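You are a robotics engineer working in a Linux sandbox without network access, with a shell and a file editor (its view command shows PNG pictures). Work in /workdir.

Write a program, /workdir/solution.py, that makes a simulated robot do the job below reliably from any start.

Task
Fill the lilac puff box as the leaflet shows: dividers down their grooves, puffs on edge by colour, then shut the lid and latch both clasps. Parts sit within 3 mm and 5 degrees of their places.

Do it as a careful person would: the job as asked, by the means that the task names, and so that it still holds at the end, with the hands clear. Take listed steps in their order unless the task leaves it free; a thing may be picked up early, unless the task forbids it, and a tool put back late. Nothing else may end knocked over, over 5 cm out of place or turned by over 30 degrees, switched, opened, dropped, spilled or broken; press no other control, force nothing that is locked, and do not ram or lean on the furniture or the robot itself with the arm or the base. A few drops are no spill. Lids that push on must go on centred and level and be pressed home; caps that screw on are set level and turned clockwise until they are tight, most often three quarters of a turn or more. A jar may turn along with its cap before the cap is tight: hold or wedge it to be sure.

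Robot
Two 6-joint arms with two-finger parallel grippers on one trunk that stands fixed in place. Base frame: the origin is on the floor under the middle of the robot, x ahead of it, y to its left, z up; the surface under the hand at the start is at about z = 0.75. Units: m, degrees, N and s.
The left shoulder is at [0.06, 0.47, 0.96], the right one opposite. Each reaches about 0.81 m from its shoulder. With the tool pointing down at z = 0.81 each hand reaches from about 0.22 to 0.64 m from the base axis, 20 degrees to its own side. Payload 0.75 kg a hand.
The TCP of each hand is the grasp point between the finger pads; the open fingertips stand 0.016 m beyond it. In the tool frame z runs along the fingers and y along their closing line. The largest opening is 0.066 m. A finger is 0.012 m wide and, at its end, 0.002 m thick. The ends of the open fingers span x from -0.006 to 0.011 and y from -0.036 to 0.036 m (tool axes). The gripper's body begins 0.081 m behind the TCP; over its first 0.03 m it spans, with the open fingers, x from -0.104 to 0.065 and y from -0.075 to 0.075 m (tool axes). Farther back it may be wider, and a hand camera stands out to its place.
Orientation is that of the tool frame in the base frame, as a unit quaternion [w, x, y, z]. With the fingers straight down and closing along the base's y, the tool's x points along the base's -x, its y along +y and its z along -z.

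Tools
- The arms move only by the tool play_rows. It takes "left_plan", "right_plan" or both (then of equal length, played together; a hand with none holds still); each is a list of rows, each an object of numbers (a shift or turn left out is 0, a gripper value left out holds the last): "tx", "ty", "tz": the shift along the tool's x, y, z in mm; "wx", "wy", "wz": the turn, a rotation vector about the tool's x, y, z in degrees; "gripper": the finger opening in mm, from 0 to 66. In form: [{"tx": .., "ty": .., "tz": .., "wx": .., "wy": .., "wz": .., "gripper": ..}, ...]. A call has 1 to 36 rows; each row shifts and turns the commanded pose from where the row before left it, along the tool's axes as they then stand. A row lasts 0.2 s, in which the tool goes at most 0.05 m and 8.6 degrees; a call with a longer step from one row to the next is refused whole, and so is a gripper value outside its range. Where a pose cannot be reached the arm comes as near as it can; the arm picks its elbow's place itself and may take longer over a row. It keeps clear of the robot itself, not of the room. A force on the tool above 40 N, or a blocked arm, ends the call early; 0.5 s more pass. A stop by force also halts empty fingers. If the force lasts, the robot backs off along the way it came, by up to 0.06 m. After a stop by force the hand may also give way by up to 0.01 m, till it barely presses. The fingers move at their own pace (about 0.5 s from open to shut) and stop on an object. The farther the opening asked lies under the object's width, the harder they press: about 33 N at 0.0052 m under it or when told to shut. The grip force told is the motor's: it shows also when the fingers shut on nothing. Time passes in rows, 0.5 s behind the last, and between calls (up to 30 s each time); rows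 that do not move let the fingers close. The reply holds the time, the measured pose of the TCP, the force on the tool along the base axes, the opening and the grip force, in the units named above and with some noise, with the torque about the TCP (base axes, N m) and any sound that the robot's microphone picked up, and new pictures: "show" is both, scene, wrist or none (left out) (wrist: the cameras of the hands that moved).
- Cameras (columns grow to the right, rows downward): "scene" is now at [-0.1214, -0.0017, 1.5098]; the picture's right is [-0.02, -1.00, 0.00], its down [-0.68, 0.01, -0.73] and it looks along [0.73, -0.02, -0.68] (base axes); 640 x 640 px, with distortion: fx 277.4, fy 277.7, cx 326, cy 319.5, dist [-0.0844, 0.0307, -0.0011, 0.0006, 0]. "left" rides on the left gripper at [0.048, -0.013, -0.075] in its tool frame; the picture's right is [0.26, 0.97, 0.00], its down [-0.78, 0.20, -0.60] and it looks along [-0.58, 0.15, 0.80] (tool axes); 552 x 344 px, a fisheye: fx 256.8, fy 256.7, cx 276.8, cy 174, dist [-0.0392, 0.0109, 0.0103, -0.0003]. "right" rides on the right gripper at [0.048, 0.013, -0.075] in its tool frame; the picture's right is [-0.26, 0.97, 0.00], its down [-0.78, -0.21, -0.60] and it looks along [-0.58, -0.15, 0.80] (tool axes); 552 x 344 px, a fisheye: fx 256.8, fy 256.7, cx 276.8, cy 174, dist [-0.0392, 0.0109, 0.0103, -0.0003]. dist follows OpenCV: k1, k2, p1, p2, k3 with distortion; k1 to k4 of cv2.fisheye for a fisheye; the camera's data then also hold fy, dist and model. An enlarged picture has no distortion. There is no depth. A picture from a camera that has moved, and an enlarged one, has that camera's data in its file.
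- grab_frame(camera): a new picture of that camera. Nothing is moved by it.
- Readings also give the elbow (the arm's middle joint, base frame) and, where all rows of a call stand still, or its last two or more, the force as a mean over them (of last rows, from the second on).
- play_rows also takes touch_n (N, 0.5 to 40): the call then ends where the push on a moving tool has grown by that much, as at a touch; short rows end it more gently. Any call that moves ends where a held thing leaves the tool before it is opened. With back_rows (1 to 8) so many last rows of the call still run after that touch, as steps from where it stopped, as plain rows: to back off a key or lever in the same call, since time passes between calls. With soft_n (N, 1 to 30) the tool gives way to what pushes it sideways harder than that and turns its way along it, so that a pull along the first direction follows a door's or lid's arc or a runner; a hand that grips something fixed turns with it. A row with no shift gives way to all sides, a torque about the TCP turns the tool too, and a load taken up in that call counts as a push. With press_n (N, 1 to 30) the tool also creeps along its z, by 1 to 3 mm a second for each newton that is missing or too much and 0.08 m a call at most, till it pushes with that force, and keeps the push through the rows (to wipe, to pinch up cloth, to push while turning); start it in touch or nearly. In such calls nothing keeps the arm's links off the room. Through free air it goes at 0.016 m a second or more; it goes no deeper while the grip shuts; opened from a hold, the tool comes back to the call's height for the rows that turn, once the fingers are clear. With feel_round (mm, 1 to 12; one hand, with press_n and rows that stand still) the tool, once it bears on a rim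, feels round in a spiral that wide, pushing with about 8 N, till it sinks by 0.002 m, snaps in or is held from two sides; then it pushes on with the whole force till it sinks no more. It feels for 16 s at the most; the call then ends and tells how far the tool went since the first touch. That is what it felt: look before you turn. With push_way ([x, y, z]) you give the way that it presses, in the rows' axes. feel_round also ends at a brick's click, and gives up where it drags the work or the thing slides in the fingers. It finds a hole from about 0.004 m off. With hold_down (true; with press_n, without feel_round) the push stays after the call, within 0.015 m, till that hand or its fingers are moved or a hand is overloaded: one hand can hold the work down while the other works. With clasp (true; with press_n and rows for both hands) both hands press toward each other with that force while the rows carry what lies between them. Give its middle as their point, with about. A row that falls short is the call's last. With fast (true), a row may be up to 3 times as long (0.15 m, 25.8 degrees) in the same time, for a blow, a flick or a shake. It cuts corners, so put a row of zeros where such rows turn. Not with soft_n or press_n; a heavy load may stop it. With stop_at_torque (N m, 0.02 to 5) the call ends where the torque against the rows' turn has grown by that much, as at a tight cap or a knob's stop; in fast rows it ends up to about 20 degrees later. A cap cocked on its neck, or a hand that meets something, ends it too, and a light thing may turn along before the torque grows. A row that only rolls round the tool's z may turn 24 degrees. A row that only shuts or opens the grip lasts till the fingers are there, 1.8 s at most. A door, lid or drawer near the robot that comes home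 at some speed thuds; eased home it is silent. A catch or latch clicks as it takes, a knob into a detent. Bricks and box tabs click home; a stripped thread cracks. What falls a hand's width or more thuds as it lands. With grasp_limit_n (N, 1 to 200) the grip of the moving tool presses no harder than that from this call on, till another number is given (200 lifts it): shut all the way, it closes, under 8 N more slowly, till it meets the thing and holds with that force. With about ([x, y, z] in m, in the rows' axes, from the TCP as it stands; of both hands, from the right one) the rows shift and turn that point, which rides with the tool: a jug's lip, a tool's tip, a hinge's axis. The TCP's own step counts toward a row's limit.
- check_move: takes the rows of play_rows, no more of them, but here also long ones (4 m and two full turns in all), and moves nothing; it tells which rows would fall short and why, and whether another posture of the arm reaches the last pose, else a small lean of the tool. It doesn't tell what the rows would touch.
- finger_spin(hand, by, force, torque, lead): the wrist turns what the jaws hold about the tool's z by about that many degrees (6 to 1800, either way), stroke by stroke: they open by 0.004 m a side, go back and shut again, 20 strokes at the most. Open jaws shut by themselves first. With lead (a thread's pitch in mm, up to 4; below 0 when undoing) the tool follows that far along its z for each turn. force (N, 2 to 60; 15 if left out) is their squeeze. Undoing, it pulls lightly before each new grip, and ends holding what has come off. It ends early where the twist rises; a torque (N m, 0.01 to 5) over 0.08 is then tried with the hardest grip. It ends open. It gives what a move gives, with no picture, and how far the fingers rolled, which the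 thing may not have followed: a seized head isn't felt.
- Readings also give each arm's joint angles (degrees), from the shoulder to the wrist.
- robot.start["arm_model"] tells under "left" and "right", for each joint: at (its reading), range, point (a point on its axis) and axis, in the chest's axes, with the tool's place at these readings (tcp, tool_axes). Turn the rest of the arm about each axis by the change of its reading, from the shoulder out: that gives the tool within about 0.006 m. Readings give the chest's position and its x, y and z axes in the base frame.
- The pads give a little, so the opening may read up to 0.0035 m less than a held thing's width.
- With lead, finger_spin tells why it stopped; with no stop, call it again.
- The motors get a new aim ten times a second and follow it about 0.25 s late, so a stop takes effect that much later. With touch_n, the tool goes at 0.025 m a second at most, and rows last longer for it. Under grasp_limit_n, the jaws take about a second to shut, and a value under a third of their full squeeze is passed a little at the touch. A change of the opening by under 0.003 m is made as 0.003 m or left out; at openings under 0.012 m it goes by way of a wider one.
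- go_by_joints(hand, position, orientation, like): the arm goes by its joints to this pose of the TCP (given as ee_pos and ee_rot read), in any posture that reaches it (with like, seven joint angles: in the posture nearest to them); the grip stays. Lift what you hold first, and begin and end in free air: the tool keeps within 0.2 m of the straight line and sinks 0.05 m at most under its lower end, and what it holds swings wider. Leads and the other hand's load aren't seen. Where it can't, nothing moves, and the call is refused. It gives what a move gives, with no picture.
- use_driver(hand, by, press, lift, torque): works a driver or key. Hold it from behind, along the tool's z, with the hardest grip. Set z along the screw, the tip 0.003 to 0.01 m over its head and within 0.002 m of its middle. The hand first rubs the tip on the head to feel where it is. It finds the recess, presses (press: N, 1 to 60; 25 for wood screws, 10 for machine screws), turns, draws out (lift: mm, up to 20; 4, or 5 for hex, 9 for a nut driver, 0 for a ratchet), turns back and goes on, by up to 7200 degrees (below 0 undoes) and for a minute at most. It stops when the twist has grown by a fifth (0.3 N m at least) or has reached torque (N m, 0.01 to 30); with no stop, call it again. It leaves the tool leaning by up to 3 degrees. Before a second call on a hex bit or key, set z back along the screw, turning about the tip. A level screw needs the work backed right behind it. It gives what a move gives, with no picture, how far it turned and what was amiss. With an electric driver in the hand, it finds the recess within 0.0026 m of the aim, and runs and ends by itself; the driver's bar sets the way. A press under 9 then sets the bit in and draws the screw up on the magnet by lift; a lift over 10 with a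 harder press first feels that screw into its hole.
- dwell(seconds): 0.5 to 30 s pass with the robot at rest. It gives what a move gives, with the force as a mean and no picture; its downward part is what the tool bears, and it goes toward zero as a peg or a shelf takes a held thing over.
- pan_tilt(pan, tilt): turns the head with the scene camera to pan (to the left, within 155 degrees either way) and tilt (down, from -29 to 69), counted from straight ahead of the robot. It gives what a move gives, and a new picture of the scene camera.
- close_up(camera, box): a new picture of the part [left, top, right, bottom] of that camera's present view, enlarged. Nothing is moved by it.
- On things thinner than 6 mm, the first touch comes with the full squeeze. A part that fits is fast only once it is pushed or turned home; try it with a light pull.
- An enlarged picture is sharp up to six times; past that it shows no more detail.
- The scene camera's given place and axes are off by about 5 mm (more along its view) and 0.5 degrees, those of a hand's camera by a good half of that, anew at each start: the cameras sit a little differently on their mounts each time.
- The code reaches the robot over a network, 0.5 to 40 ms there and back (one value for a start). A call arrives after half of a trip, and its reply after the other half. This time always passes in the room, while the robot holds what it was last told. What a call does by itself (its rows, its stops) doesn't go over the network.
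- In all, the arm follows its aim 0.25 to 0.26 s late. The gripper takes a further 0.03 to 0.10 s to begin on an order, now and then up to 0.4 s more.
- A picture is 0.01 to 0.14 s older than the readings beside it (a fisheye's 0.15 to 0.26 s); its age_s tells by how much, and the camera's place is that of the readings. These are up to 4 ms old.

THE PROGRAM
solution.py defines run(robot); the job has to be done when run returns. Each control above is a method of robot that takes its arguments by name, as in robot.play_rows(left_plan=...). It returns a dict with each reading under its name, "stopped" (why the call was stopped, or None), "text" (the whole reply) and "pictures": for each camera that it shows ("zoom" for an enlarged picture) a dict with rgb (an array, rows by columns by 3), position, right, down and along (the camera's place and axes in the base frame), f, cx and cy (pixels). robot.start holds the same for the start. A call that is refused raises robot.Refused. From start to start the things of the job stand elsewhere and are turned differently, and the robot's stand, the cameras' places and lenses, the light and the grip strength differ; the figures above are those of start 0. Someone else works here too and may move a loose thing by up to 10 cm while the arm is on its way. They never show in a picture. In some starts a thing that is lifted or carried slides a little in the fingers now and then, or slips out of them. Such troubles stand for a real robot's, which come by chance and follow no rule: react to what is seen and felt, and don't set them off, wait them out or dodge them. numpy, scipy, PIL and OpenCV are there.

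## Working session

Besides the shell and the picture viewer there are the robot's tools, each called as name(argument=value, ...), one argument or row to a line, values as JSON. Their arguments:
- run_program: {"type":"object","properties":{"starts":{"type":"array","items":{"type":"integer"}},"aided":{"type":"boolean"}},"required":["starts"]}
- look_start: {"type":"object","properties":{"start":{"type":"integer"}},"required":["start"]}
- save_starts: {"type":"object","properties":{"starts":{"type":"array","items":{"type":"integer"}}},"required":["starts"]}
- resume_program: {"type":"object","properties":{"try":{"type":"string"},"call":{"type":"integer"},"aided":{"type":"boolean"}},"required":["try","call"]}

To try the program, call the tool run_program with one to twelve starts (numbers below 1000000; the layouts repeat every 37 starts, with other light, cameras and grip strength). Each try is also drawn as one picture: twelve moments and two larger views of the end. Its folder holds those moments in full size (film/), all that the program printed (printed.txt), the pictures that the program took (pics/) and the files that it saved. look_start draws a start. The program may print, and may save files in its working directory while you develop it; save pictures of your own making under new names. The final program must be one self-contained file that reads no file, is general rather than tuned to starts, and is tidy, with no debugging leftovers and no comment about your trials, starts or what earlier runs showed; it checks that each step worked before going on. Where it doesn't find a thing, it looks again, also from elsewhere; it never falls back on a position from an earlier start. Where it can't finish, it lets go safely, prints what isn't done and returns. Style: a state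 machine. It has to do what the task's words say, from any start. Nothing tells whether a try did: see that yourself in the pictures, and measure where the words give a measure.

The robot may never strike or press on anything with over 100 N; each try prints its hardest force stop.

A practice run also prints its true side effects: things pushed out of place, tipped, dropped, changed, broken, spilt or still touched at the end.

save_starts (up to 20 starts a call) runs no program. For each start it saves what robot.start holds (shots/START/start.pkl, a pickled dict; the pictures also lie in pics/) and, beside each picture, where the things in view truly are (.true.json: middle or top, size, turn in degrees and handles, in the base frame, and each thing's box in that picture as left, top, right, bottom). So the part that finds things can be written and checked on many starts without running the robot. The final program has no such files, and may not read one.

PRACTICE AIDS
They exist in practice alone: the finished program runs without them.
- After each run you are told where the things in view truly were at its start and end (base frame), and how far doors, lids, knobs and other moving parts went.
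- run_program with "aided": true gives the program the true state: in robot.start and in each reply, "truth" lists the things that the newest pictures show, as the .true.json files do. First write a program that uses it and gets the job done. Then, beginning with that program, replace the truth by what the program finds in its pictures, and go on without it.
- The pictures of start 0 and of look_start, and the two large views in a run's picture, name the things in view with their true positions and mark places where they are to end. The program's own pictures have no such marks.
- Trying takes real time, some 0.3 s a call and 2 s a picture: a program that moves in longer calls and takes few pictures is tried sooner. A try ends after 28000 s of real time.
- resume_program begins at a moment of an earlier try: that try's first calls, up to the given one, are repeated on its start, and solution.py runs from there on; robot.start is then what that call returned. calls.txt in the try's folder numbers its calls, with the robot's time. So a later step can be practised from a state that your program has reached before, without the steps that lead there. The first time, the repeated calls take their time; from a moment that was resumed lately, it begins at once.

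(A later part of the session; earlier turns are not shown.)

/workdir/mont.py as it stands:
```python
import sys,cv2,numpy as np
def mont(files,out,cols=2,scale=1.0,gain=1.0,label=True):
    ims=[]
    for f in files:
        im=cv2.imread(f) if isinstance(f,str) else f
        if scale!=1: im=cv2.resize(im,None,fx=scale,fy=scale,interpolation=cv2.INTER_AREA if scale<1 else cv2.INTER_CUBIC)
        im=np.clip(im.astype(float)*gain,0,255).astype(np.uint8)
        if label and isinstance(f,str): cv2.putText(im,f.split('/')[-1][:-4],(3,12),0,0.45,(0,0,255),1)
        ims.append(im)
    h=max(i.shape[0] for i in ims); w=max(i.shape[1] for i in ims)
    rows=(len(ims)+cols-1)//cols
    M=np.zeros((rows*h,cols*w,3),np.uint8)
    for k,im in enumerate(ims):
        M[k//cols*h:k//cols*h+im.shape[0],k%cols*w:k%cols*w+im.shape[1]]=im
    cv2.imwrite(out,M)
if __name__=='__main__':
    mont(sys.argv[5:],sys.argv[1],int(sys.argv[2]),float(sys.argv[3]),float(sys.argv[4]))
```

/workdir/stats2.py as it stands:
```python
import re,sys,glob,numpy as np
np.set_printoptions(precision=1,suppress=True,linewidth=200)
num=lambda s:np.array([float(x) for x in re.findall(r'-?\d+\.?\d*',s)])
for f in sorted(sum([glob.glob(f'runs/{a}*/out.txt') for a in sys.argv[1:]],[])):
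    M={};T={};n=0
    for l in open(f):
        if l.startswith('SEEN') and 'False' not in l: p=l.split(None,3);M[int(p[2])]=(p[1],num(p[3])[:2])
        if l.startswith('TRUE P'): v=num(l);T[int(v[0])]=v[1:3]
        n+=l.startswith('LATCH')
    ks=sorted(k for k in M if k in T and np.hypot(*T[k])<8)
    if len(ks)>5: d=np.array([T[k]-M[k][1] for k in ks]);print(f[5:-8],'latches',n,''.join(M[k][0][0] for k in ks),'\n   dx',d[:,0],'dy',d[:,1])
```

run_program(
  starts=[2,8,10,27,18,14,7,9,28,30],
  aided=true,
)

```text
start 2: the program ran to its end; ended at 957 s after 681 calls; force stops 0; side effects: none; picture: runs/035_start2/film.png
truly, at the start (base frame, m): lilac puff box middle [0.406, 0.065, 0.779], turned -95.0 degrees; divider middle [0.465, 0.418, 0.785], turned -80.0 degrees; divider middle [0.471, 0.381, 0.785], turned -80.0 degrees; divider middle [0.478, 0.343, 0.785], turned -80.0 degrees; divider middle [0.484, 0.306, 0.785], turned -80.0 degrees; divider middle [0.491, 0.268, 0.785], turned -80.0 degrees; brown cushion puff middle [0.353, -0.143, 0.785], turned -8.0 degrees; brown cushion puff middle [0.411, -0.309, 0.785], turned -8.0 degrees; purple cushion puff middle [0.259, -0.235, 0.785], turned -8.0 degrees; purple cushion puff middle [0.425, -0.206, 0.785], turned -8.0 degrees; pink cushion puff middle [0.331, -0.298, 0.785], turned -8.0 degrees; pink cushion puff middle [0.274, -0.132, 0.785], turned -8.0 degrees; yellow cushion puff middle [0.346, -0.195, 0.785], turned -8.0 degrees; yellow cushion puff middle [0.418, -0.257, 0.785], turned -8.0 degrees; green cushion puff middle [0.267, -0.183, 0.785], turned -8.0 degrees; green cushion puff middle [0.339, -0.246, 0.785], turned -8.0 degrees
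truly, at the end (base frame, m): lilac puff box middle [0.374, 0.088, 0.779], turned -65.0 degrees; divider middle [0.339, 0.168, 0.781], turned -65.0 degrees; divider middle [0.357, 0.129, 0.781], turned -65.0 degrees; divider middle [0.377, 0.088, 0.781], turned -65.0 degrees; divider middle [0.394, 0.049, 0.781], turned -65.0 degrees; divider middle [0.413, 0.01, 0.781], turned -65.0 degrees; brown cushion puff middle [0.324, 0.178, 0.781], turned 23.0 degrees; brown cushion puff middle [0.309, 0.192, 0.781], turned 24.0 degrees; purple cushion puff middle [0.336, 0.138, 0.781], turned 20.0 degrees; purple cushion puff middle [0.34, 0.156, 0.781], turned 20.0 degrees; pink cushion puff middle [0.389, 0.119, 0.781], turned -17.0 degrees; pink cushion puff middle [0.348, 0.097, 0.78], turned 57.0 degrees; yellow cushion puff middle [0.381, 0.077, 0.781], turned 25.0 degrees; yellow cushion puff middle [0.389, 0.062, 0.781], turned 25.0 degrees; green cushion puff middle [0.4, 0.037, 0.781], turned 25.0 degrees; green cushion puff middle [0.406, 0.022, 0.781], turned 26.0 degrees
CORRECT 2 [ 1.7 -1.7  0.2] [0.2 0.  0.1]
Trouble: the pink puff has left the fingers
Trouble: DROP [ -1.5  13.9 105.5] [0.2 0.8 0.2] base [401.2  76.8 855.5] [ 0.2  0.8 -4.3]
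Trouble: the box is not where it was
Trouble: DROP [-0.8 13.2 31. ] [0. 0. 0.] base [357.6  90.9 781. ] [ 0.   0.  20.6]
Trouble: DROP [-0.3 31.7 31. ] [ 0.   0.  -0.1] base [351.4 107.4 781. ] [ 0.   0.  20.6]
CORRECT 7 [-2.3  1.  -0.5] [-0.1  0.   0.2]
Done: the box is filled, shut and latched.
Done score: n 15 worst P5 26.1 P5 22.7 P0 17.2 yaw 42

start 8: the program ran to its end; ended at 1004 s after 697 calls; force stops 0; side effects: none; picture: runs/035_start8/film.png
truly, at the start (base frame, m): lilac puff box middle [0.377, 0.058, 0.779], turned -78.0 degrees; divider middle [0.372, 0.454, 0.785], turned -114.0 degrees; divider middle [0.357, 0.419, 0.785], turned -114.0 degrees; divider middle [0.341, 0.385, 0.785], turned -114.0 degrees; divider middle [0.326, 0.35, 0.785], turned -114.0 degrees; divider middle [0.311, 0.315, 0.785], turned -114.0 degrees; brown cushion puff middle [0.341, -0.198, 0.785], turned 3.0 degrees; brown cushion puff middle [0.429, -0.349, 0.785], turned 3.0 degrees; purple cushion puff middle [0.266, -0.305, 0.785], turned 3.0 degrees; purple cushion puff middle [0.424, -0.246, 0.785], turned 3.0 degrees; pink cushion puff middle [0.349, -0.353, 0.785], turned 3.0 degrees; pink cushion puff middle [0.261, -0.202, 0.785], turned 3.0 degrees; yellow cushion puff middle [0.344, -0.249, 0.785], turned 3.0 degrees; yellow cushion puff middle [0.426, -0.297, 0.785], turned 3.0 degrees; green cushion puff middle [0.264, -0.253, 0.785], turned 3.0 degrees; green cushion puff middle [0.346, -0.301, 0.785], turned 3.0 degrees
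truly, at the end (base frame, m): lilac puff box middle [0.387, 0.073, 0.779], turned -72.0 degrees; divider middle [0.363, 0.157, 0.781], turned -72.0 degrees; divider middle [0.376, 0.116, 0.781], turned -72.0 degrees; divider middle [0.39, 0.074, 0.781], turned -72.0 degrees; divider middle [0.403, 0.032, 0.781], turned -72.0 degrees; divider middle [0.416, -0.009, 0.781], turned -73.0 degrees; brown cushion puff middle [0.356, 0.171, 0.781], turned 18.0 degrees; brown cushion puff middle [0.351, 0.187, 0.781], turned 17.0 degrees; purple cushion puff middle [0.371, 0.129, 0.781], turned 18.0 degrees; purple cushion puff middle [0.367, 0.145, 0.781], turned 18.0 degrees; pink cushion puff middle [0.381, 0.104, 0.781], turned 18.0 degrees; pink cushion puff middle [0.385, 0.087, 0.781], turned 18.0 degrees; yellow cushion puff middle [0.394, 0.062, 0.781], turned 18.0 degrees; yellow cushion puff middle [0.398, 0.044, 0.781], turned 18.0 degrees; green cushion puff middle [0.406, 0.019, 0.781], turned 18.0 degrees; green cushion puff middle [0.412, 0.003, 0.781], turned 18.0 degrees
CORRECT 7 [ 2.5  2.8 -0.2] [-0.4 -0.   0.4]
CORRECT 8 [-1.6 -1.3  0.2] [ 2.1  0.  -0. ]
CORRECT 10 [-0.4 -2.  -0.2] [-0.2 -0.   0.5]
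Done: the box is filled, shut and latched.
Done score: n 15 worst P1 2.5 P0 2.0 P4 1.5 yaw 1

start 10: the program ran to its end; ended at 850 s after 546 calls; force stops 1, the hardest at 40 N; side effects: none; picture: runs/035_start10/film.png
truly, at the start (base frame, m): lilac puff box middle [0.471, -0.008, 0.779], turned -100.0 degrees; divider middle [0.43, 0.356, 0.785], turned -97.0 degrees; divider middle [0.426, 0.318, 0.785], turned -97.0 degrees; divider middle [0.421, 0.28, 0.785], turned -97.0 degrees; divider middle [0.417, 0.243, 0.785], turned -97.0 degrees; divider middle [0.412, 0.205, 0.785], turned -97.0 degrees; brown cushion puff middle [0.381, -0.271, 0.785], turned 10.0 degrees; brown cushion puff middle [0.487, -0.411, 0.785], turned 10.0 degrees; purple cushion puff middle [0.32, -0.388, 0.785], turned 10.0 degrees; purple cushion puff middle [0.469, -0.308, 0.785], turned 10.0 degrees; pink cushion puff middle [0.408, -0.425, 0.785], turned 10.0 degrees; pink cushion puff middle [0.302, -0.285, 0.785], turned 10.0 degrees; yellow cushion puff middle [0.39, -0.322, 0.785], turned 10.0 degrees; yellow cushion puff middle [0.478, -0.36, 0.785], turned 10.0 degrees; green cushion puff middle [0.311, -0.336, 0.785], turned 10.0 degrees; green cushion puff middle [0.399, -0.374, 0.785], turned 10.0 degrees
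truly, at the end (base frame, m): lilac puff box middle [0.236, 0.512, 0.779], turned -87.0 degrees; divider middle [0.234, 0.601, 0.781], turned -87.0 degrees; divider middle [0.236, 0.555, 0.785], turned -87.0 degrees; divider middle [0.239, 0.512, 0.781], turned -87.0 degrees; divider middle [0.241, 0.469, 0.781], turned -87.0 degrees; divider middle [0.243, 0.425, 0.781], turned -87.0 degrees; brown cushion puff middle [0.255, 0.591, 0.783], turned -168.0 degrees; brown cushion puff middle [0.213, 0.628, 0.78], turned 11.0 degrees; purple cushion puff middle [0.237, 0.563, 0.785], turned 2.0 degrees; purple cushion puff middle [0.224, 0.579, 0.802], turned 161.0 degrees; pink cushion puff middle [0.408, -0.425, 0.785], turned 10.0 degrees; pink cushion puff middle [0.302, -0.285, 0.785], turned 10.0 degrees; yellow cushion puff middle [0.39, -0.322, 0.785], turned 10.0 degrees; yellow cushion puff middle [0.478, -0.36, 0.785], turned 10.0 degrees; green cushion puff middle [0.311, -0.336, 0.785], turned 10.0 degrees; green cushion puff middle [0.399, -0.374, 0.785], turned 10.0 degrees
Trouble: the brown puff has left the fingers
Trouble: DROP [ -2.5 100.5 105.4] [-0.4  0.7  0.8] base [479.8 108.7 855.4] [ -0.4   0.8 -10.2]
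Trouble: DROP [ -0.8 101.2  31. ] [0. 0. 0.] base [479.4 109.  781. ] [  0.    0.  -10.7]
CORRECT 3 [ 1.7 -0.2  0.2] [ 1.   0.  -6.3]
Trouble: the left arm was stopped: stopped in row 6 (left hand): the force on the tool passed its limit at 40 N (the readings are from after the stop); the commanded pose is now the measured one
Trouble: the box is not where it was
Trouble: DROP [-0.8 57.2 31. ] [0. 0. 0.] base [503.   84.2 781. ] [ 0.   0.  -9.1]
CORRECT 2 [-17.1  -6.7   0.1] [-0.5 -0.  -2.9]
Trouble: the box is not where it was
Trouble: the box does not show from above
Trouble: the box does not show from above
Trouble: the box does not show from above
Trouble: the box does not show from above
Trouble: the box does not show from above
Trouble: the box does not show from above
Trouble: the box does not show from above
Trouble: the box does not show from above
Trouble: the box does not show from above
Trouble: the box does not show from above
Trouble: the box does not show from above
Not done: 10 puffs to set in place, 1 lid to shut, 2 clasps to latch
Done score: n 15 worst P5 965.6 P7 874.5 P9 826.6 yaw 22

start 27: the program ran to its end; ended at 1157 s after 822 calls; force stops 0; side effects: none; picture: runs/035_start27/film.png
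truly, at the start (base frame, m): lilac puff box middle [0.479, 0.048, 0.779], turned -67.0 degrees; divider middle [0.508, 0.426, 0.785], turned -96.0 degrees; divider middle [0.503, 0.388, 0.785], turned -96.0 degrees; divider middle [0.499, 0.351, 0.785], turned -96.0 degrees; divider middle [0.495, 0.313, 0.785], turned -96.0 degrees; divider middle [0.491, 0.275, 0.785], turned -96.0 degrees; brown cushion puff middle [0.461, -0.193, 0.785], turned -9.0 degrees; brown cushion puff middle [0.515, -0.359, 0.785], turned -9.0 degrees; purple cushion puff middle [0.365, -0.283, 0.785], turned -9.0 degrees; purple cushion puff middle [0.532, -0.257, 0.785], turned -9.0 degrees; pink cushion puff middle [0.436, -0.347, 0.785], turned -9.0 degrees; pink cushion puff middle [0.382, -0.18, 0.785], turned -9.0 degrees; yellow cushion puff middle [0.453, -0.244, 0.785], turned -9.0 degrees; yellow cushion puff middle [0.523, -0.308, 0.785], turned -9.0 degrees; green cushion puff middle [0.374, -0.232, 0.785], turned -9.0 degrees; green cushion puff middle [0.444, -0.296, 0.785], turned -9.0 degrees
truly, at the end (base frame, m): lilac puff box middle [0.5, 0.04, 0.779], turned -71.0 degrees; divider middle [0.474, 0.123, 0.781], turned -71.0 degrees; divider middle [0.488, 0.081, 0.781], turned -71.0 degrees; divider middle [0.503, 0.04, 0.781], turned -71.0 degrees; divider middle [0.517, -0.001, 0.781], turned -71.0 degrees; divider middle [0.53, -0.042, 0.781], turned -71.0 degrees; brown cushion puff middle [0.468, 0.137, 0.781], turned 19.0 degrees; brown cushion puff middle [0.465, 0.154, 0.781], turned 19.0 degrees; purple cushion puff middle [0.484, 0.095, 0.781], turned 19.0 degrees; purple cushion puff middle [0.477, 0.113, 0.781], turned 19.0 degrees; pink cushion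 puff middle [0.493, 0.071, 0.781], turned 19.0 degrees; pink cushion puff middle [0.499, 0.053, 0.781], turned 19.0 degrees; yellow cushion puff middle [0.508, 0.028, 0.781], turned 20.0 degrees; yellow cushion puff middle [0.515, 0.012, 0.781], turned 19.0 degrees; green cushion puff middle [0.521, -0.015, 0.781], turned 19.0 degrees; green cushion puff middle [0.526, -0.031, 0.781], turned 19.0 degrees
CORRECT 3 [-0.1  2.3 -0.4] [-0.3  0.  -0.1]
CORRECT 6 [ 2.1 -0.3  0.1] [-0.5  0.   0.2]
CORRECT 8 [-2.6 -3.6 -0.5] [-0.5 -0.  -0.1]
Done: the box is filled, shut and latched.
Done score: n 15 worst P7 3.0 P2 2.0 P0 1.8 yaw 1

start 18: the program ran to its end; ended at 995 s after 727 calls; force stops 1, the hardest at 43 N; side effects: none; picture: runs/035_start18/film.png
truly, at the start (base frame, m): lilac puff box middle [0.318, 0.045, 0.779], turned -64.0 degrees; divider middle [0.359, 0.423, 0.785], turned -68.0 degrees; divider middle [0.373, 0.388, 0.785], turned -68.0 degrees; divider middle [0.388, 0.353, 0.785], turned -68.0 degrees; divider middle [0.402, 0.318, 0.785], turned -68.0 degrees; divider middle [0.416, 0.282, 0.785], turned -68.0 degrees; brown cushion puff middle [0.368, -0.183, 0.785], turned -15.0 degrees; brown cushion puff middle [0.405, -0.355, 0.785], turned -15.0 degrees; purple cushion puff middle [0.264, -0.263, 0.785], turned -15.0 degrees; purple cushion puff middle [0.432, -0.254, 0.785], turned -15.0 degrees; pink cushion puff middle [0.328, -0.334, 0.785], turned -15.0 degrees; pink cushion puff middle [0.291, -0.162, 0.785], turned -15.0 degrees; yellow cushion puff middle [0.355, -0.233, 0.785], turned -15.0 degrees; yellow cushion puff middle [0.418, -0.304, 0.785], turned -15.0 degrees; green cushion puff middle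 [0.277, -0.213, 0.785], turned -15.0 degrees; green cushion puff middle [0.341, -0.284, 0.785], turned -15.0 degrees
truly, at the end (base frame, m): lilac puff box middle [0.327, 0.065, 0.779], turned -60.0 degrees; divider middle [0.285, 0.142, 0.781], turned -60.0 degrees; divider middle [0.307, 0.104, 0.781], turned -60.0 degrees; divider middle [0.329, 0.066, 0.781], turned -60.0 degrees; divider middle [0.351, 0.028, 0.781], turned -60.0 degrees; divider middle [0.372, -0.009, 0.781], turned -60.0 degrees; brown cushion puff middle [0.276, 0.154, 0.781], turned 30.0 degrees; brown cushion puff middle [0.267, 0.169, 0.781], turned 31.0 degrees; purple cushion puff middle [0.29, 0.131, 0.781], turned 31.0 degrees; purple cushion puff middle [0.298, 0.115, 0.781], turned 31.0 degrees; pink cushion puff middle [0.323, 0.077, 0.781], turned 30.0 degrees; pink cushion puff middle [0.312, 0.093, 0.781], turned 30.0 degrees; yellow cushion puff middle [0.335, 0.054, 0.781], turned 31.0 degrees; yellow cushion puff middle [0.343, 0.039, 0.781], turned 30.0 degrees; green cushion puff middle [0.358, 0.015, 0.781], turned 30.0 degrees; green cushion puff middle [0.366, 0.001, 0.781], turned 30.0 degrees
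Trouble: the left arm was stopped: stopped in row 8 (left hand): the force on the tool passed its limit at 43 N (the readings are from after the stop); the commanded pose is now the measured one
CORRECT 4 [ 1.5 -3.1 -0.2] [-0.3 -0.   0.5]
CORRECT 4 [ 2.   1.  -0.5] [-0.   0.   0.2]
Done: the box is filled, shut and latched.
Done score: n 15 worst P0 2.4 P3 2.3 P1 2.3 yaw 1

start 14: the program ran to its end; ended at 1060 s after 717 calls; force stops 0; side effects: none; picture: runs/035_start14/film.png
truly, at the start (base frame, m): lilac puff box middle [0.491, 0.094, 0.779], turned -77.0 degrees; divider middle [0.484, 0.466, 0.785], turned -64.0 degrees; divider middle [0.501, 0.432, 0.785], turned -64.0 degrees; divider middle [0.518, 0.398, 0.785], turned -64.0 degrees; divider middle [0.535, 0.364, 0.785], turned -64.0 degrees; divider middle [0.551, 0.33, 0.785], turned -64.0 degrees; brown cushion puff middle [0.425, -0.115, 0.785], turned 4.0 degrees; brown cushion puff middle [0.516, -0.265, 0.785], turned 4.0 degrees; purple cushion puff middle [0.353, -0.224, 0.785], turned 4.0 degrees; purple cushion puff middle [0.509, -0.161, 0.785], turned 4.0 degrees; pink cushion puff middle [0.436, -0.271, 0.785], turned 4.0 degrees; pink cushion puff middle [0.345, -0.121, 0.785], turned 4.0 degrees; yellow cushion puff middle [0.429, -0.167, 0.785], turned 4.0 degrees; yellow cushion puff middle [0.512, -0.213, 0.785], turned 4.0 degrees; green cushion puff middle [0.349, -0.172, 0.785], turned 4.0 degrees; green cushion puff middle [0.432, -0.219, 0.785], turned 4.0 degrees
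truly, at the end (base frame, m): lilac puff box middle [0.507, 0.088, 0.779], turned -80.0 degrees; divider middle [0.495, 0.175, 0.781], turned -80.0 degrees; divider middle [0.503, 0.132, 0.781], turned -80.0 degrees; divider middle [0.51, 0.088, 0.781], turned -80.0 degrees; divider middle [0.517, 0.046, 0.781], turned -81.0 degrees; divider middle [0.524, 0.002, 0.781], turned -81.0 degrees; brown cushion puff middle [0.492, 0.189, 0.781], turned 9.0 degrees; brown cushion puff middle [0.489, 0.207, 0.781], turned 10.0 degrees; purple cushion puff middle [0.5, 0.145, 0.781], turned 10.0 degrees; purple cushion puff middle [0.497, 0.164, 0.781], turned 10.0 degrees; pink cushion puff middle [0.506, 0.12, 0.781], turned 9.0 degrees; pink cushion puff middle [0.509, 0.102, 0.781], turned 9.0 degrees; yellow cushion puff middle [0.516, 0.058, 0.781], turned 10.0 degrees; yellow cushion puff middle [0.513, 0.076, 0.781], turned 9.0 degrees; green cushion puff middle [0.523, 0.014, 0.781], turned 9.0 degrees; green cushion puff middle [0.52, 0.032, 0.781], turned 10.0 degrees
CORRECT 7 [ 2.  -1.8  0.2] [-0.4 -0.  -0.4]
Done: the box is filled, shut and latched.
Done score: n 15 worst P4 2.1 P5 1.9 P2 1.8 yaw 1

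start 7: the program ran to its end; ended at 991 s after 686 calls; force stops 0; side effects: none; picture: runs/035_start7/film.png
truly, at the start (base frame, m): lilac puff box middle [0.402, -0.051, 0.779], turned -104.0 degrees; divider middle [0.481, 0.359, 0.785], turned -96.0 degrees; divider middle [0.478, 0.321, 0.785], turned -96.0 degrees; divider middle [0.474, 0.283, 0.785], turned -96.0 degrees; divider middle [0.47, 0.245, 0.785], turned -96.0 degrees; divider middle [0.466, 0.208, 0.785], turned -96.0 degrees; brown cushion puff middle [0.415, -0.255, 0.785], turned -3.0 degrees; brown cushion puff middle [0.487, -0.415, 0.785], turned -3.0 degrees; purple cushion puff middle [0.33, -0.355, 0.785], turned -3.0 degrees; purple cushion puff middle [0.492, -0.311, 0.785], turned -3.0 degrees; pink cushion puff middle [0.407, -0.411, 0.785], turned -3.0 degrees; pink cushion puff middle [0.335, -0.251, 0.785], turned -3.0 degrees; yellow cushion puff middle [0.412, -0.307, 0.785], turned -3.0 degrees; yellow cushion puff middle [0.49, -0.363, 0.785], turned -3.0 degrees; green cushion puff middle [0.332, -0.303, 0.785], turned -3.0 degrees; green cushion puff middle [0.41, -0.359, 0.785], turned -3.0 degrees
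truly, at the end (base frame, m): lilac puff box middle [0.414, -0.065, 0.779], turned -109.0 degrees; divider middle [0.444, 0.018, 0.781], turned -109.0 degrees; divider middle [0.431, -0.024, 0.781], turned -109.0 degrees; divider middle [0.416, -0.066, 0.781], turned -109.0 degrees; divider middle [0.402, -0.107, 0.781], turned -109.0 degrees; divider middle [0.388, -0.148, 0.781], turned -109.0 degrees; brown cushion puff middle [0.448, 0.032, 0.781], turned -19.0 degrees; brown cushion puff middle [0.453, 0.048, 0.781], turned -19.0 degrees; purple cushion puff middle [0.439, 0.006, 0.781], turned -19.0 degrees; purple cushion puff middle [0.433, -0.01, 0.781], turned -18.0 degrees; pink cushion puff middle [0.421, -0.053, 0.781], turned -19.0 degrees; pink cushion puff middle [0.426, -0.036, 0.781], turned -18.0 degrees; yellow cushion puff middle [0.412, -0.076, 0.781], turned -19.0 degrees; yellow cushion puff middle [0.406, -0.093, 0.781], turned -18.0 degrees; green cushion puff middle [0.398, -0.12, 0.781], turned -19.0 degrees; green cushion puff middle [0.391, -0.135, 0.781], turned -18.0 degrees
CORRECT 0 [-2.  -0.5 -0.4] [ 0.1 -0.  -0.1]
Done: the box is filled, shut and latched.
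Done score: n 15 worst P6 2.0 P3 2.0 P1 1.8 yaw 1

start 9: the program ran to its end; ended at 1017 s after 708 calls; force stops 0; side effects: none; picture: runs/035_start9/film.png
truly, at the start (base frame, m): lilac puff box middle [0.45, -0.009, 0.779], turned -71.0 degrees; divider middle [0.53, 0.383, 0.785], turned -118.0 degrees; divider middle [0.512, 0.349, 0.785], turned -118.0 degrees; divider middle [0.495, 0.316, 0.785], turned -118.0 degrees; divider middle [0.477, 0.282, 0.785], turned -118.0 degrees; divider middle [0.459, 0.248, 0.785], turned -118.0 degrees; brown cushion puff middle [0.436, -0.238, 0.785], turned 7.0 degrees; brown cushion puff middle [0.534, -0.384, 0.785], turned 7.0 degrees; purple cushion puff middle [0.369, -0.351, 0.785], turned 7.0 degrees; purple cushion puff middle [0.522, -0.28, 0.785], turned 7.0 degrees; pink cushion puff middle [0.455, -0.393, 0.785], turned 7.0 degrees; pink cushion puff middle [0.357, -0.248, 0.785], turned 7.0 degrees; yellow cushion puff middle [0.442, -0.29, 0.785], turned 7.0 degrees; yellow cushion puff middle [0.528, -0.332, 0.785], turned 7.0 degrees; green cushion puff middle [0.363, -0.3, 0.785], turned 7.0 degrees; green cushion puff middle [0.449, -0.342, 0.785], turned 7.0 degrees
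truly, at the end (base frame, m): lilac puff box middle [0.459, 0.002, 0.779], turned -64.0 degrees; divider middle [0.423, 0.081, 0.781], turned -64.0 degrees; divider middle [0.442, 0.042, 0.781], turned -64.0 degrees; divider middle [0.461, 0.003, 0.781], turned -64.0 degrees; divider middle [0.481, -0.036, 0.781], turned -64.0 degrees; divider middle [0.5, -0.075, 0.781], turned -64.0 degrees; brown cushion puff middle [0.416, 0.094, 0.781], turned 26.0 degrees; brown cushion puff middle [0.409, 0.11, 0.781], turned 26.0 degrees; purple cushion puff middle [0.428, 0.069, 0.781], turned 26.0 degrees; purple cushion puff middle [0.436, 0.053, 0.781], turned 27.0 degrees; pink cushion puff middle [0.456, 0.015, 0.781], turned 28.0 degrees; pink cushion puff middle [0.449, 0.03, 0.781], turned 27.0 degrees; yellow cushion puff middle [0.467, -0.009, 0.781], turned 27.0 degrees; yellow cushion puff middle [0.476, -0.024, 0.781], turned 26.0 degrees; green cushion puff middle [0.487, -0.048, 0.781], turned 27.0 degrees; green cushion puff middle [0.494, -0.064, 0.781], turned 27.0 degrees
CORRECT 3 [-1.9 -0.8 -0.2] [-0.7 -0.   0.4]
Done: the box is filled, shut and latched.
Done score: n 15 worst P4 1.7 P7 1.4 D0 1.2 yaw 2

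start 28: the program ran to its end; ended at 1018 s after 718 calls; force stops 0; side effects: none; picture: runs/035_start28/film.png
truly, at the start (base frame, m): lilac puff box middle [0.46, 0.022, 0.779], turned -68.0 degrees; divider middle [0.493, 0.379, 0.785], turned -123.0 degrees; divider middle [0.472, 0.348, 0.785], turned -123.0 degrees; divider middle [0.451, 0.316, 0.785], turned -123.0 degrees; divider middle [0.43, 0.284, 0.785], turned -123.0 degrees; divider middle [0.409, 0.253, 0.785], turned -123.0 degrees; brown cushion puff middle [0.469, -0.204, 0.785], turned -9.0 degrees; brown cushion puff middle [0.522, -0.371, 0.785], turned -9.0 degrees; purple cushion puff middle [0.373, -0.293, 0.785], turned -9.0 degrees; purple cushion puff middle [0.539, -0.268, 0.785], turned -9.0 degrees; pink cushion puff middle [0.444, -0.358, 0.785], turned -9.0 degrees; pink cushion puff middle [0.39, -0.191, 0.785], turned -9.0 degrees; yellow cushion puff middle [0.46, -0.255, 0.785], turned -9.0 degrees; yellow cushion puff middle [0.531, -0.319, 0.785], turned -9.0 degrees; green cushion puff middle [0.381, -0.242, 0.785], turned -9.0 degrees; green cushion puff middle [0.452, -0.306, 0.785], turned -9.0 degrees
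truly, at the end (base frame, m): lilac puff box middle [0.46, 0.038, 0.779], turned -62.0 degrees; divider middle [0.421, 0.116, 0.781], turned -62.0 degrees; divider middle [0.462, 0.039, 0.781], turned -62.0 degrees; divider middle [0.442, 0.077, 0.781], turned -62.0 degrees; divider middle [0.483, 0.0, 0.781], turned -62.0 degrees; divider middle [0.503, -0.038, 0.781], turned -62.0 degrees; brown cushion puff middle [0.414, 0.129, 0.781], turned 28.0 degrees; brown cushion puff middle [0.404, 0.145, 0.781], turned 28.0 degrees; purple cushion puff middle [0.436, 0.089, 0.781], turned 28.0 degrees; purple cushion puff middle [0.427, 0.105, 0.781], turned 28.0 degrees; pink cushion puff middle [0.448, 0.067, 0.781], turned 28.0 degrees; pink cushion puff middle [0.456, 0.052, 0.781], turned 28.0 degrees; yellow cushion puff middle [0.468, 0.028, 0.781], turned 29.0 degrees; yellow cushion puff middle [0.478, 0.013, 0.781], turned 29.0 degrees; green cushion puff middle [0.488, -0.012, 0.781], turned 28.0 degrees; green cushion puff middle [0.496, -0.028, 0.781], turned 28.0 degrees
Done: the box is filled, shut and latched.
Done score: n 15 worst P0 2.5 P7 2.0 P5 1.5 yaw 1

start 30: the program ran to its end; ended at 1049 s after 747 calls; force stops 0; side effects: none; picture: runs/035_start30/film.png
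truly, at the start (base frame, m): lilac puff box middle [0.416, 0.003, 0.779], turned -80.0 degrees; divider middle [0.455, 0.363, 0.785], turned -96.0 degrees; divider middle [0.451, 0.325, 0.785], turned -96.0 degrees; divider middle [0.447, 0.287, 0.785], turned -96.0 degrees; divider middle [0.443, 0.25, 0.785], turned -96.0 degrees; divider middle [0.439, 0.212, 0.785], turned -96.0 degrees; brown cushion puff middle [0.362, -0.225, 0.785], turned -11.0 degrees; brown cushion puff middle [0.41, -0.394, 0.785], turned -11.0 degrees; purple cushion puff middle [0.263, -0.312, 0.785], turned -11.0 degrees; purple cushion puff middle [0.43, -0.292, 0.785], turned -11.0 degrees; pink cushion puff middle [0.331, -0.378, 0.785], turned -11.0 degrees; pink cushion puff middle [0.283, -0.21, 0.785], turned -11.0 degrees; yellow cushion puff middle [0.352, -0.276, 0.785], turned -11.0 degrees; yellow cushion puff middle [0.42, -0.343, 0.785], turned -11.0 degrees; green cushion puff middle [0.273, -0.261, 0.785], turned -11.0 degrees; green cushion puff middle [0.341, -0.327, 0.785], turned -11.0 degrees
truly, at the end (base frame, m): lilac puff box middle [0.439, -0.006, 0.779], turned -84.0 degrees; divider middle [0.432, 0.082, 0.781], turned -84.0 degrees; divider middle [0.437, 0.038, 0.781], turned -84.0 degrees; divider middle [0.441, -0.005, 0.781], turned -84.0 degrees; divider middle [0.446, -0.049, 0.781], turned -84.0 degrees; divider middle [0.45, -0.093, 0.781], turned -84.0 degrees; brown cushion puff middle [0.43, 0.096, 0.781], turned 5.0 degrees; brown cushion puff middle [0.429, 0.114, 0.781], turned 5.0 degrees; purple cushion puff middle [0.436, 0.051, 0.781], turned 5.0 degrees; purple cushion puff middle [0.433, 0.07, 0.781], turned 6.0 degrees;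 pink cushion puff middle [0.44, 0.008, 0.781], turned 6.0 degrees; pink cushion puff middle [0.441, 0.026, 0.781], turned 5.0 degrees; yellow cushion puff middle [0.442, -0.018, 0.781], turned 6.0 degrees; yellow cushion puff middle [0.444, -0.035, 0.781], turned 5.0 degrees; green cushion puff middle [0.447, -0.062, 0.781], turned 5.0 degrees; green cushion puff middle [0.448, -0.079, 0.781], turned 6.0 degrees
CORRECT 5 [ 3.1 -0.8  0.3] [-0.2 -0.   0.2]
Done: the box is filled, shut and latched.
Done score: n 15 worst P4 3.2 P0 1.4 P2 1.3 yaw 1
```

```bash
cd /workdir; python stats2.py 035; grep -n -B12 -A40 "has left the fingers" runs/035_start10/out.txt | cut -c1-150 | head -120
```

```text
035_start14 latches 2 llllllllll 
   dx [0.2 0.  0.5 0.3 0.6 0.9 0.6 0.4 0.2 0.5] dy [ 0.6  0.5  0.9  0.8  0.7 -0.1 -0.6  0.3  0.8 -0.3]
035_start18 latches 2 llrrrrrrrr 
   dx [-1.7 -1.3 -1.3 -1.2 -0.6 -0.5 -1.  -0.3 -0.2  0.5] dy [ 0.5  0.4  0.9  0.7  1.4  0.7 -0.8 -0.2 -0.6 -0.6]
035_start27 latches 2 llllllrrrr 
   dx [ 0.4  0.4  0.6  0.5  0.5  0.3  1.7  1.2 -0.7 -0.5] dy [ 0.3 -0.2  0.8  0.7  0.7  0.7 -0.4 -0.7 -0.3 -0.2]
035_start28 latches 2 llllllrrrr 
   dx [-0.1 -0.1  0.3 -0.3  0.3 -0.1 -0.4  0.7 -0.4 -0.2] dy [ 0.7  0.8  0.7  0.3  0.5  0.2  0.5  0.1 -0.1 -0.2]
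035_start30 latches 2 llllrrrrrr 
   dx [ 0.3 -0.3  0.4 -0.4  1.6  1.3 -0.5  0.4 -0.3  0. ] dy [ 1.   0.9  1.3  1.2 -0.2  0.2  0.5  0.8  0.1 -0.1]
035_start7 latches 2 llrrrrrrrr 
   dx [-1.  -0.4 -0.3 -0.4 -0.1  0.3 -0.5 -0.4 -0.1 -0.2] dy [ 1.1  0.8  0.4  1.2  1.1  0.9  0.9  1.2 -0.7 -0.2]
035_start8 latches 2 llllllrrrr 
   dx [-0.6 -0.2  0.7 -0.1  0.9  0.9  0.5  0.4  0.3  0.7] dy [ 1.1  1.1  0.6  0.4  0.5  0.7  0.1  0.3  0.1 -0.5]
035_start9 latches 2 llrrrrrrrr 
   dx [ 1.2  0.9  0.3  0.3  0.5  1.   0.3  0.8  0.3 -0.1] dy [ 0.  -0.2 -0.8 -0.8 -0.5 -0.1  0.   0.3 -0.3 -0.9]
123-  45 r tray ok {'wide': True} s 0.87 n 209 moved [-6.9  4.5 -0.3] tip [  2.6  -4.3 220.6] [ 0.2 -8.8  0.2]
124-  46 r tray ok  s 0.79 n 122 moved [ 5.5 -1.5 -0. ] tip [ -5.   81.  123.9] [ 0.1 -8.2  0.5]
125-  47 r tray ok  s 0.80 n 82 moved [-4.1 -0.2 -0. ] tip [-0.8 79.6 78.2] [ 0.  -6.5 -0.5]
126-  47    spot brown puff s 0.86 n 66 [-0.9  0.2 -0.2] [ 0.3 -0.  -0. ]
127-STATE hand_over call 204 t 313 goal 1
128-  48    held ok s 0.83 n 63 by [1.3 0.1 0.3] [-0.  -0.  -0.1] at [ -34.4 -291.5  105.5] [ 1.3 -7.1 21.5]
129-  49    spot brown puff s 0.78 n 60 [1.2 5.8 3.3] [ 0.7 -0.1  2.1]
130-  50    spot brown puff s 0.74 n 56 [-0.9 -0.6  1. ] [-0.5 -0.  -0.3]
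131-  51    held ok s 0.63 n 48 by [-0.1 -0.  -1.3] [ 0.4 -0.   0.6] at [-177.    24.   232.2] [-10.7  27.8  47.3]
132-STATE seat_puff call 218 t 338 goal 1
133-  heard thud
134-  stopped stopped in row 10 (left hand): the held thing left the tool; the commanded pose is now the measured one
135:Trouble: the brown puff has left the fingers
136-STATE find_stray call 220 t 342 goal 1
137-Trouble: DROP [ -2.5 100.5 105.4] [-0.4  0.7  0.8] base [479.8 108.7 855.4] [ -0.4   0.8 -10.2]
138-  52 l box ok  s 0.77 n 95 moved [ 0.5 -0.8  0.3] tip [ -4.3 100.4 124.9] [-1.1 -3.  -0.1]
139-STATE fetch_puff call 222 t 343 goal 1
140-  53 r tray ok  s 0.72 n 83 moved [-4.8  3.1 -0.1] tip [ 79.6 -82.6 121.4] [ 0.2 -6.  -0.1]
141-  54 r tray ok  s 0.67 n 63 moved [ 0.2 -0.2  0.1] tip [ 79.4 -76.3  79. ] [-0.2 -7.  -0.2]
142-  54    spot brown puff s 0.90 n 69 [-2.5  0.1 -0.8] [ 0.5 -0.  -0.5]
143-STATE hand_over call 231 t 357 goal 0
144-  55    held ok s 0.83 n 63 by [ 1.5 -0.7 -1.6] [-1.8 -0.  -0.1] at [  88.2 -406.3  104.3] [ 0.2 -7.4 20.4]
145-  56    spot brown puff s 0.77 n 59 [-1.2  9.9  0.8] [ 1.3  0.  -0.1]
146-  57    spot brown puff s 0.76 n 58 [-0.1 -0.1 -1.2] [-0.5 -0.  -0. ]
147-  58    held ok s 0.63 n 48 by [-0.7 -0.4 -0.2] [-0.4  0.   0.5] at [-176.6   25.8  228.3] [-11.   27.7  44.8]
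148-STATE seat_puff call 245 t 383 goal 0
149-  59 l box ok  s 0.82 n 74 moved [-1.6 -1.   0.1] tip [  0.3 120.4 123.1] [ 0.4 -3.3 -0.2]
150-  59    held ok s 0.75 n 57 by [ 2.3  0.4 -2.6] [-0.3 -0.  -0.4] at [  2.  120.5 102.3] [-0.2  0.8 -0.1]
151-    ribbon None
152-STATE drop_puff call 249 t 389 goal 0
153-  60 l box ok  s 0.82 n 50 moved [ 0.3  0.4 -0.1] tip [ -3.8 118.4  81. ] [ 0.7 -4.2 -0.4]
154-  60    held ok s 0.74 n 56 by [ 0.1  0.1 -0.3] [ 0.2 -0.   0.1] at [ -1.8 118.7  59.9] [ 0.2 -0.1 -0.2]
155-  61 l box ok  s 0.74 n 34 moved [ 0.3 -0.2  0. ] tip [ -4.1 119.3  55.2] [ 0.7 -3.9 -0.2]
156-  61    held ok s 0.75 n 57 by [0.1 0.  0.1] [ 0.2 -0.  -0. ] at [ -2.1 119.7  34.1] [ 0.3  0.2 -0. ]
157-AT left 0 [-1.3  0.9  3.1] [ 0.3  0.2 -0. ]
158-  62 l box ok  s 0.80 n 53 moved [-1.1  1.   0. ] tip [ -3.4 117.6  88.4] [ 0.6 -3.5  0.1]
159-  62    spot brown puff s 0.84 n 65 [-1.8  0.3 -0.4] [ 0.4 -0.   0.2]
160-SEEN left 0 [-1.8  0.3 -0.4] [ 0.4 -0.   0.2]
161-  62    spot brown puff s 0.30 n 23 False
162-SEEN left 1 False
163-STATE find_stray call 259 t 400 goal 0
164-Trouble: DROP [ -0.8 101.2  31. ] [0. 0. 0.] base [479.4 109.  781. ] [  0.    0.  -10.7]
165-  63 l box ok  s 0.90 n 82 moved [-1.1 -0.8  0.1] tip [ -3.4 117.7 124.5] [ 0.5 -3.3  0.1]
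166-STATE fetch_puff call 262 t 403 goal 0
167-  64 r tray ok  s 0.79 n 140 moved [ 7.1 -1.2  0.1] tip [-83.6 -25.1 125.2] [  0.2 -11.4   0.5]
168-  65 r tray ok  s 0.74 n 113 moved [-4.   0.1 -0.5] tip [-81.7 -26.4  77.2] [ 0.3 -8.5  0. ]
169-  65    spot purple puff s 0.89 n 68 [0.4 0.3 0.7] [ 0.6  0.  -0. ]
170-STATE hand_over call 270 t 415 goal 3
171-  66    held ok s 0.83 n 63 by [-0.1  0.4  1.6] [-0.1  0.  -0.1] at [ -73.9 -412.9  108.5] [ 1.4 -9.  19.5]
172-  67    spot purple puff s 0.82 n 63 [-2.5  9.6  2.4] [ 1.7 -0.   0.9]
173-  68    spot purple puff s 0.72 n 55 [-0.5 -0.7  0.7] [-1.2 -0.   0.5]
174-  69    held ok s 0.60 n 45 by [ 0.1 -0.3 -1. ] [-0.2 -0.   0.2] at [-177.9   24.8  227.9] [-11.7  29.6  45.8]
175-STATE seat_puff call 284 t 441 goal 3
```

```bash
cd /workdir && grep -n -B8 -A26 "has left the fingers" runs/035_start2/out.txt | cut -c1-150 | head -60; grep -n -B14 -A3 "was stopped" runs/035_start18/out.txt | cut -c1-150
```

```text
211-STATE hand_over call 322 t 468 goal 5
212-  84    held ok s 0.80 n 61 by [0.5 0.2 0.3] [ 0.1 -0.  -0.4] at [-113.3 -205.1  106.1] [-0.7 -7.2 -4.9]
213-  85    spot pink puff s 0.78 n 60 [-10.8   0.3  -2.1] [-1.6 -0.1  1.9]
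214-  86    spot pink puff s 0.80 n 61 [ 1.1  0.4 -0.6] [-0.2  0.   0.1]
215-  87    held ok s 0.72 n 54 by [ 0.3  0.1 -0.1] [ 0.3 -0.   0. ] at [-109.9  -16.6  228.6] [-11.1  27.4  41.2]
216-STATE seat_puff call 336 t 492 goal 5
217-  heard thud
218-  stopped stopped in row 9 (left hand): the held thing left the tool; the commanded pose is now the measured one
219:Trouble: the pink puff has left the fingers
220-STATE find_stray call 338 t 496 goal 5
221-Trouble: DROP [ -1.5  13.9 105.5] [0.2 0.8 0.2] base [401.2  76.8 855.5] [ 0.2  0.8 -4.3]
222-  88 l box ok  s 0.71 n 112 moved [-2.8  2.  -0.2] tip [  1.6  12.9 125.8] [ 0.1 -3.2  0.6]
223-STATE fetch_puff call 340 t 497 goal 5
224-  89 r tray ok  s 0.80 n 94 moved [2.  1.5 0.2] tip [ -0.9 -75.2 126.8] [ 0.4 -8.2 -0. ]
225-  90 r tray ok  s 0.92 n 67 moved [-3.7  0.5 -0.6] tip [ -0.7 -76.8  78. ] [ 0.3 -6.1 -0.5]
226-  90    spot pink puff s 0.87 n 66 [-1.1  0.3  0.3] [ 0.9  0.  -0.5]
227-STATE hand_over call 348 t 509 goal 4
228-  91    held ok s 0.80 n 61 by [1.1 0.1 0.3] [-0.2 -0.   0.5] at [ -44.  -364.5  105.9] [-0.7 -7.1 -4. ]
229-  92    spot pink puff s 0.86 n 66 [-11.    6.2   2.2] [-1.4 -0.1  2.1]
230-  93    spot pink puff s 0.80 n 61 [ 1.6  0.3 -1.1] [-0.8 -0.   0.5]
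231-  94    held ok s 0.74 n 56 by [0.1 0.2 0.1] [ 0.5 -0.   0. ] at [-112.4  -14.3  231.7] [-11.2  27.4  41.9]
232-STATE seat_puff call 362 t 534 goal 4
233-  95 l box ok  s 0.64 n 83 moved [-3.7  1.8  0.3] tip [ -4.   31.  124.3] [-0.2 -2.8 -0.2]
234-  95    held ok s 0.63 n 48 by [ 0.5  0.1 -0.5] [-0.  -0.   0.1] at [ -2.7  31.3 105.6] [ 0.3  1.4 -0.1]
235-    ribbon -12.008106301131448
236-STATE drop_puff call 366 t 540 goal 4
237-  96 l box ok  s 0.59 n 47 moved [-1.1  0.   0.2] tip [ 1.6 27.4 89. ] [-1.5 -4.1 -0.2]
238-  96    held ok s 0.69 n 52 by [-0.2 -0.6  0.7] [-1.6  0.  -0. ] at [ 3.2 26.6 71.1] [-2.7 -0.7 -0.2]
239-  97 l box ok  s 0.70 n 47 moved [-1.6  3.1 -0. ] tip [11.4 28.7 72.3] [ 0.7 -5.6  0.2]
240-  97    held NO s 0.59 n 44 by [0. 0. 0.] [0. 0. 0.] at [13.4 28.7 54.4] [-0.5 -2.1  0.3]
241-  98 l box NO  s 0.19 n 8 moved [ 2.6 -0.6  0.8] tip [-6.6 29.9 52.7] [ 1.3 -3.  -0.8]
242-  98    held NO s 0.55 n 42 by [0. 0. 0.] [0. 0. 0.] at [-5.4 30.1 34.7] [ 0.2  0.5 -0.7]
243-  99 l box NO  s 0.07 n 3 moved [1.7 0.3 0. ] tip [-12.5  29.6  49.3] [ 2.  -2.4 -1.5]
244-  99    held NO s 0.53 n 40 by [0. 0. 0.] [0. 0. 0.] at [-11.5  30.   31.3] [ 0.9  1.1 -1.3]
245-  100 l box NO  s 0.12 n 5 moved [ 0.1 -2.2  0.2] tip [-13.   30.5  47.6] [ 1.8 -2.  -0.7]
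88-    seated 1 0.00019475770013775012
89-STATE fetch_divider call 148 t 227 goal 1
90-  33 l rack ok  s 0.99 n 85 moved [ 0.7  0.2 -0. ] tip [ -1.5  76.7 124.1] [ -0.  -12.1  -0. ]
91-  34 l rack ok  s 0.95 n 57 moved [ 0.3 -0.3 -0.2] tip [ 1.3 77.9 77.4] [  0.2 -12.5   0.6]
92-STATE seat_divider call 161 t 245 goal 0
93-  35 l box ok  s 0.76 n 111 moved [ 1.6  0.4 -0.2] tip [ -4.1  88.4 125.1] [  0.  -19.5   0. ]
94-  35    held ok s 0.98 n 99 by [-0.9 -0.4 -0. ] [ 0.3 -1.  -0.3] at [ -5.   87.9 115.6] [ 0.3 -8.2 -0.3]
95-  36 l box ok  s 0.74 n 69 moved [-0.7  1.7 -0.1] tip [  3.7  88.3 104.1] [  0.3 -18.3   0.5]
96-  36    held ok s 0.89 n 92 by [0. 0. 0.] [ 0.  -0.1 -0. ] at [ 2.5 87.9 94.6] [ 0.6 -7.   0.2]
97-    drawn [ 3.9 -1.   0.6] [-0.2 -0.2  0.1]
98-  37 l box ok  s 0.59 n 41 moved [ 4.5  4.4 -0.6] tip [-6.6 86.7 82.5] [  0.5 -14.8   0.3]
99-  37    held NO s 0.36 n 31 by [0. 0. 0.] [0. 0. 0.] at [-8.3 86.3 73.1] [ 0.7 -3.5  0.1]
100-    ends [-51.54  -1.42  12.36  38.29  -1.33  17.89]
101-  stopped stopped in row 8 (left hand): the force on the tool passed its limit at 43 N (the readings are from after the stop); the commanded pose 
102:Trouble: the left arm was stopped: stopped in row 8 (left hand): the force on the tool passed its limit at 43 N (the readings are from after the s
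103-STATE survey call 177 t 269 goal 0
104-  survey tray [ 346.  -253.4  750. ] [  0.    0.  -14.3]
105-  survey box [322.9  45.7 750. ] [ 0.   0.  27.2]
```

```bash
cd /workdir && python mont.py v/m.png 3 1 1 runs/035_start10/d052.jpg runs/035_start10/d062.jpg runs/035_start2/d088.jpg runs/035_start2/d095.jpg runs/035_start18/d036.jpg runs/035_start18/d037.jpg; sed -n 175,235p runs/035_start10/out.txt | cut -c1-140
```

```text
STATE seat_puff call 284 t 441 goal 3
  70 l box ok  s 0.78 n 108 moved [0.7 0.2 0. ] tip [ -3.5  56.8 124.1] [-0.1 -6.3 -0.1]
  70    held ok s 0.73 n 55 by [ 1.   0.3 -0.9] [ 0.3 -0.   0. ] at [ -1.6  56.8 104.2] [-0.  -0.1  0.1]
    ribbon -10.385451662167142
STATE drop_puff call 288 t 447 goal 3
  71 l box ok  s 0.74 n 68 moved [ 2.4  1.  -0.2] tip [-4.1 58.  80.2] [ 0.5 -7.3 -0.4]
  71    held ok s 0.75 n 56 by [ 0.7  0.1 -0.6] [-0.1 -0.  -0. ] at [-1.2 58.3 59.7] [ 0.5 -0.2 -0.2]
  72 l box ok  s 0.68 n 49 moved [ 0.   1.2 -0.1] tip [-3.7 57.3 56.5] [ 0.3 -7.2  0.1]
  72    held ok s 0.68 n 51 by [-0.7  0.2  1.9] [-0.4  0.   1.6] at [-1.4 57.6 37.9] [-0.3 -0.2  1.9]
AT left 3 [-0.6  0.4  6.9] [-0.3 -0.2  1.9]
  73 l box ok  s 0.79 n 89 moved [-1.3 -1.7  0.2] tip [-4.  58.2 93.3] [-0.3 -6.8  0.1]
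  73    spot purple puff s 0.68 n 52 [ 1.7 -0.2  0.2] [ 1.   0.  -6.3]
SEEN left 3 [ 1.7 -0.2  0.2] [ 1.   0.  -6.3]
STATE lift_misplaced call 297 t 457 goal 3
CORRECT 3 [ 1.7 -0.2  0.2] [ 1.   0.  -6.3]
  74 l box ok  s 0.75 n 55 moved [ 1.   0.7 -0.1] tip [-0.1 57.4 62. ] [ 0.3 -8.1  0.1]
    down [ 0.1  0.5 19.5] [ 0.1 -7.7 -0. ]
STATE drop_puff call 306 t 469 goal 3
  75 l box ok  s 0.69 n 54 moved [ 0.2  0.  -0.1] tip [-1.6 58.3 59.8] [ 0.3 -7.5  0. ]
  75    held ok s 0.67 n 50 by [ 1.   0.3 -0.5] [-0.2 -0.   0.5] at [ 0.  58.7 39.7] [0.1 0.4 0.6]
  76 l box ok  s 0.64 n 46 moved [0.2 0.4 0. ] tip [-2.7 57.4 56.1] [ 0.1 -8.  -0.6]
  76    held ok s 0.67 n 50 by [-0.1 -0.1  0. ] [-0.1  0.  -0.1] at [-1.  57.6 36. ] [-0.1 -0.1 -0.2]
AT left 3 [-0.2  0.4  5. ] [-0.1 -0.1 -0.2]
  77 l box ok  s 0.72 n 82 moved [-0.9 -0.9  0.2] tip [-3.  58.8 91.8] [-0.2 -7.7 -0.6]
  77    spot purple puff s 0.77 n 59 [-1.   0.1  0.3] [ 0.2  0.  -0.7]
SEEN left 3 [-1.   0.1  0.3] [ 0.2  0.  -0.7]
STATE fetch_puff call 314 t 477 goal 3
  78 r tray ok  s 0.67 n 89 moved [-0.3 -0.9  0.3] tip [ 76.1  25.4 121.5] [-0.3 -7.  -0.3]
  79 r tray ok  s 0.62 n 63 moved [-1.9  1.4 -0.1] tip [77.1 26.7 76.7] [ 0.4 -6.9 -0.2]
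  79    spot purple puff s 0.94 n 72 [-2.5  0.3 -0.1] [ 0.7  0.  -0.2]
STATE hand_over call 323 t 491 goal 2
  80    held ok s 0.83 n 63 by [ 0.7 -0.5  0.1] [-2.2 -0.  -0. ] at [  50.7 -312.   105.3] [-0.8 -7.2 20.5]
  81    spot purple puff s 0.82 n 63 [-2.7 10.8  1.6] [ 1.2  0.  -0.5]
  82    spot purple puff s 0.80 n 61 [-0.3 -0.6  0.2] [-0.9 -0.   0.1]
  83    held ok s 0.68 n 52 by [ 0.1 -0.2 -1.5] [-0.1 -0.   0.2] at [-179.3   25.8  229.6] [-11.1  27.6  44.1]
STATE seat_puff call 337 t 516 goal 2
  84 l box ok  s 0.66 n 88 moved [-1.9 -0.8 -0. ] tip [ -1.9  77.8 124.1] [-0.1 -3.5  0. ]
  84    held ok s 0.75 n 57 by [ 0.9 -0.3 -0.7] [-1.1 -0.  -0.3] at [ -0.1  77.2 104. ] [-1.3  0.7 -0.1]
    ribbon -10.35011439189131
STATE drop_puff call 341 t 522 goal 2
  85 l box ok  s 0.63 n 65 moved [ 2.5  1.7 -0.1] tip [-1.1 68.2 92.3] [ 0.9 -6.7 -0.6]
  85    held ok s 0.72 n 55 by [0.3 1.2 0.4] [ 3.1 -0.   0.3] at [ 2.1 69.2 72.7] [ 2.8 -1.5 -0.4]
  86 l box ok  s 0.72 n 63 moved [ 1.8 -1.3 -0.2] tip [-4.7 65.8 74.1] [-3.2 -6.9 -0.4]
  86    held ok s 0.64 n 49 by [5.7 0.8 2.4] [-0.8 -0.   0.7] at [ 4.1 66.2 57.1] [-2.2 -1.8  0.3]
  stopped stopped in row 6 (left hand): the force on the tool passed its limit at 40 N (the readings are from after the stop); the commanded
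Trouble: the left arm was stopped: stopped in row 6 (left hand): the force on the tool passed its limit at 40 N (the readings are from after
STATE survey call 353 t 541 goal 2
  survey tray [ 394.2 -348.7  750. ] [ 0.   0.  10.4]
  survey box [473.5  -1.8 750. ] [  0.    0.  -11.1]
  survey rack [416.8 282.2 750. ] [ 0.   0.  -6.2]
STATE seat_puff call 358 t 550 goal 2
  87 l box ok  s 0.77 n 98 moved [ 1.5 -1.4 -0.2] tip [-17.4  70.3 122.4] [-1.2 -4.2 -1. ]
  87    held ok s 0.75 n 56 by [-0.9 -1.4  9.6] [-0.7 -0.  -0.3] at [-10.1  70.  114.6] [-0.8  1.  -0.5]
    ribbon -38.009988395343555
STATE drop_puff call 362 t 560 goal 2
  88 l box ok  s 0.75 n 61 moved [ 0.4 -0.3  0. ] tip [-3.8 69.4 82.2] [-1.3 -2.5 -0.8]
  88    held ok s 0.71 n 53 by [ 1.2  0.3 -0.4] [ 0.4 -0.  -0.6] at [ 4.5 69.3 73.9] [-0.4 -1.6 -0.8]
  89 l box ok  s 0.74 n 49 moved [ 1.4  1.1 -0.3] tip [-14.9  63.8  65.1] [-1.4 -1.8 -0.6]
  89    held ok s 0.68 n 51 by [4.  0.2 5.1] [ 0.4 -0.   0.3] at [-2.8 63.9 61.8] [-0.2 -0.9 -0.3]
  90 l box NO  s 0.27 n 11 moved [0.6 5.  0.2] tip [-16.2  75.9  41. ] [-0.6 -0.5 -0.9]
  90    held NO s 0.48 n 36 by [0. 0. 0.] [0. 0. 0.] at [-4.2 76.  37.5] [ 0.6  0.4 -0.6]
```

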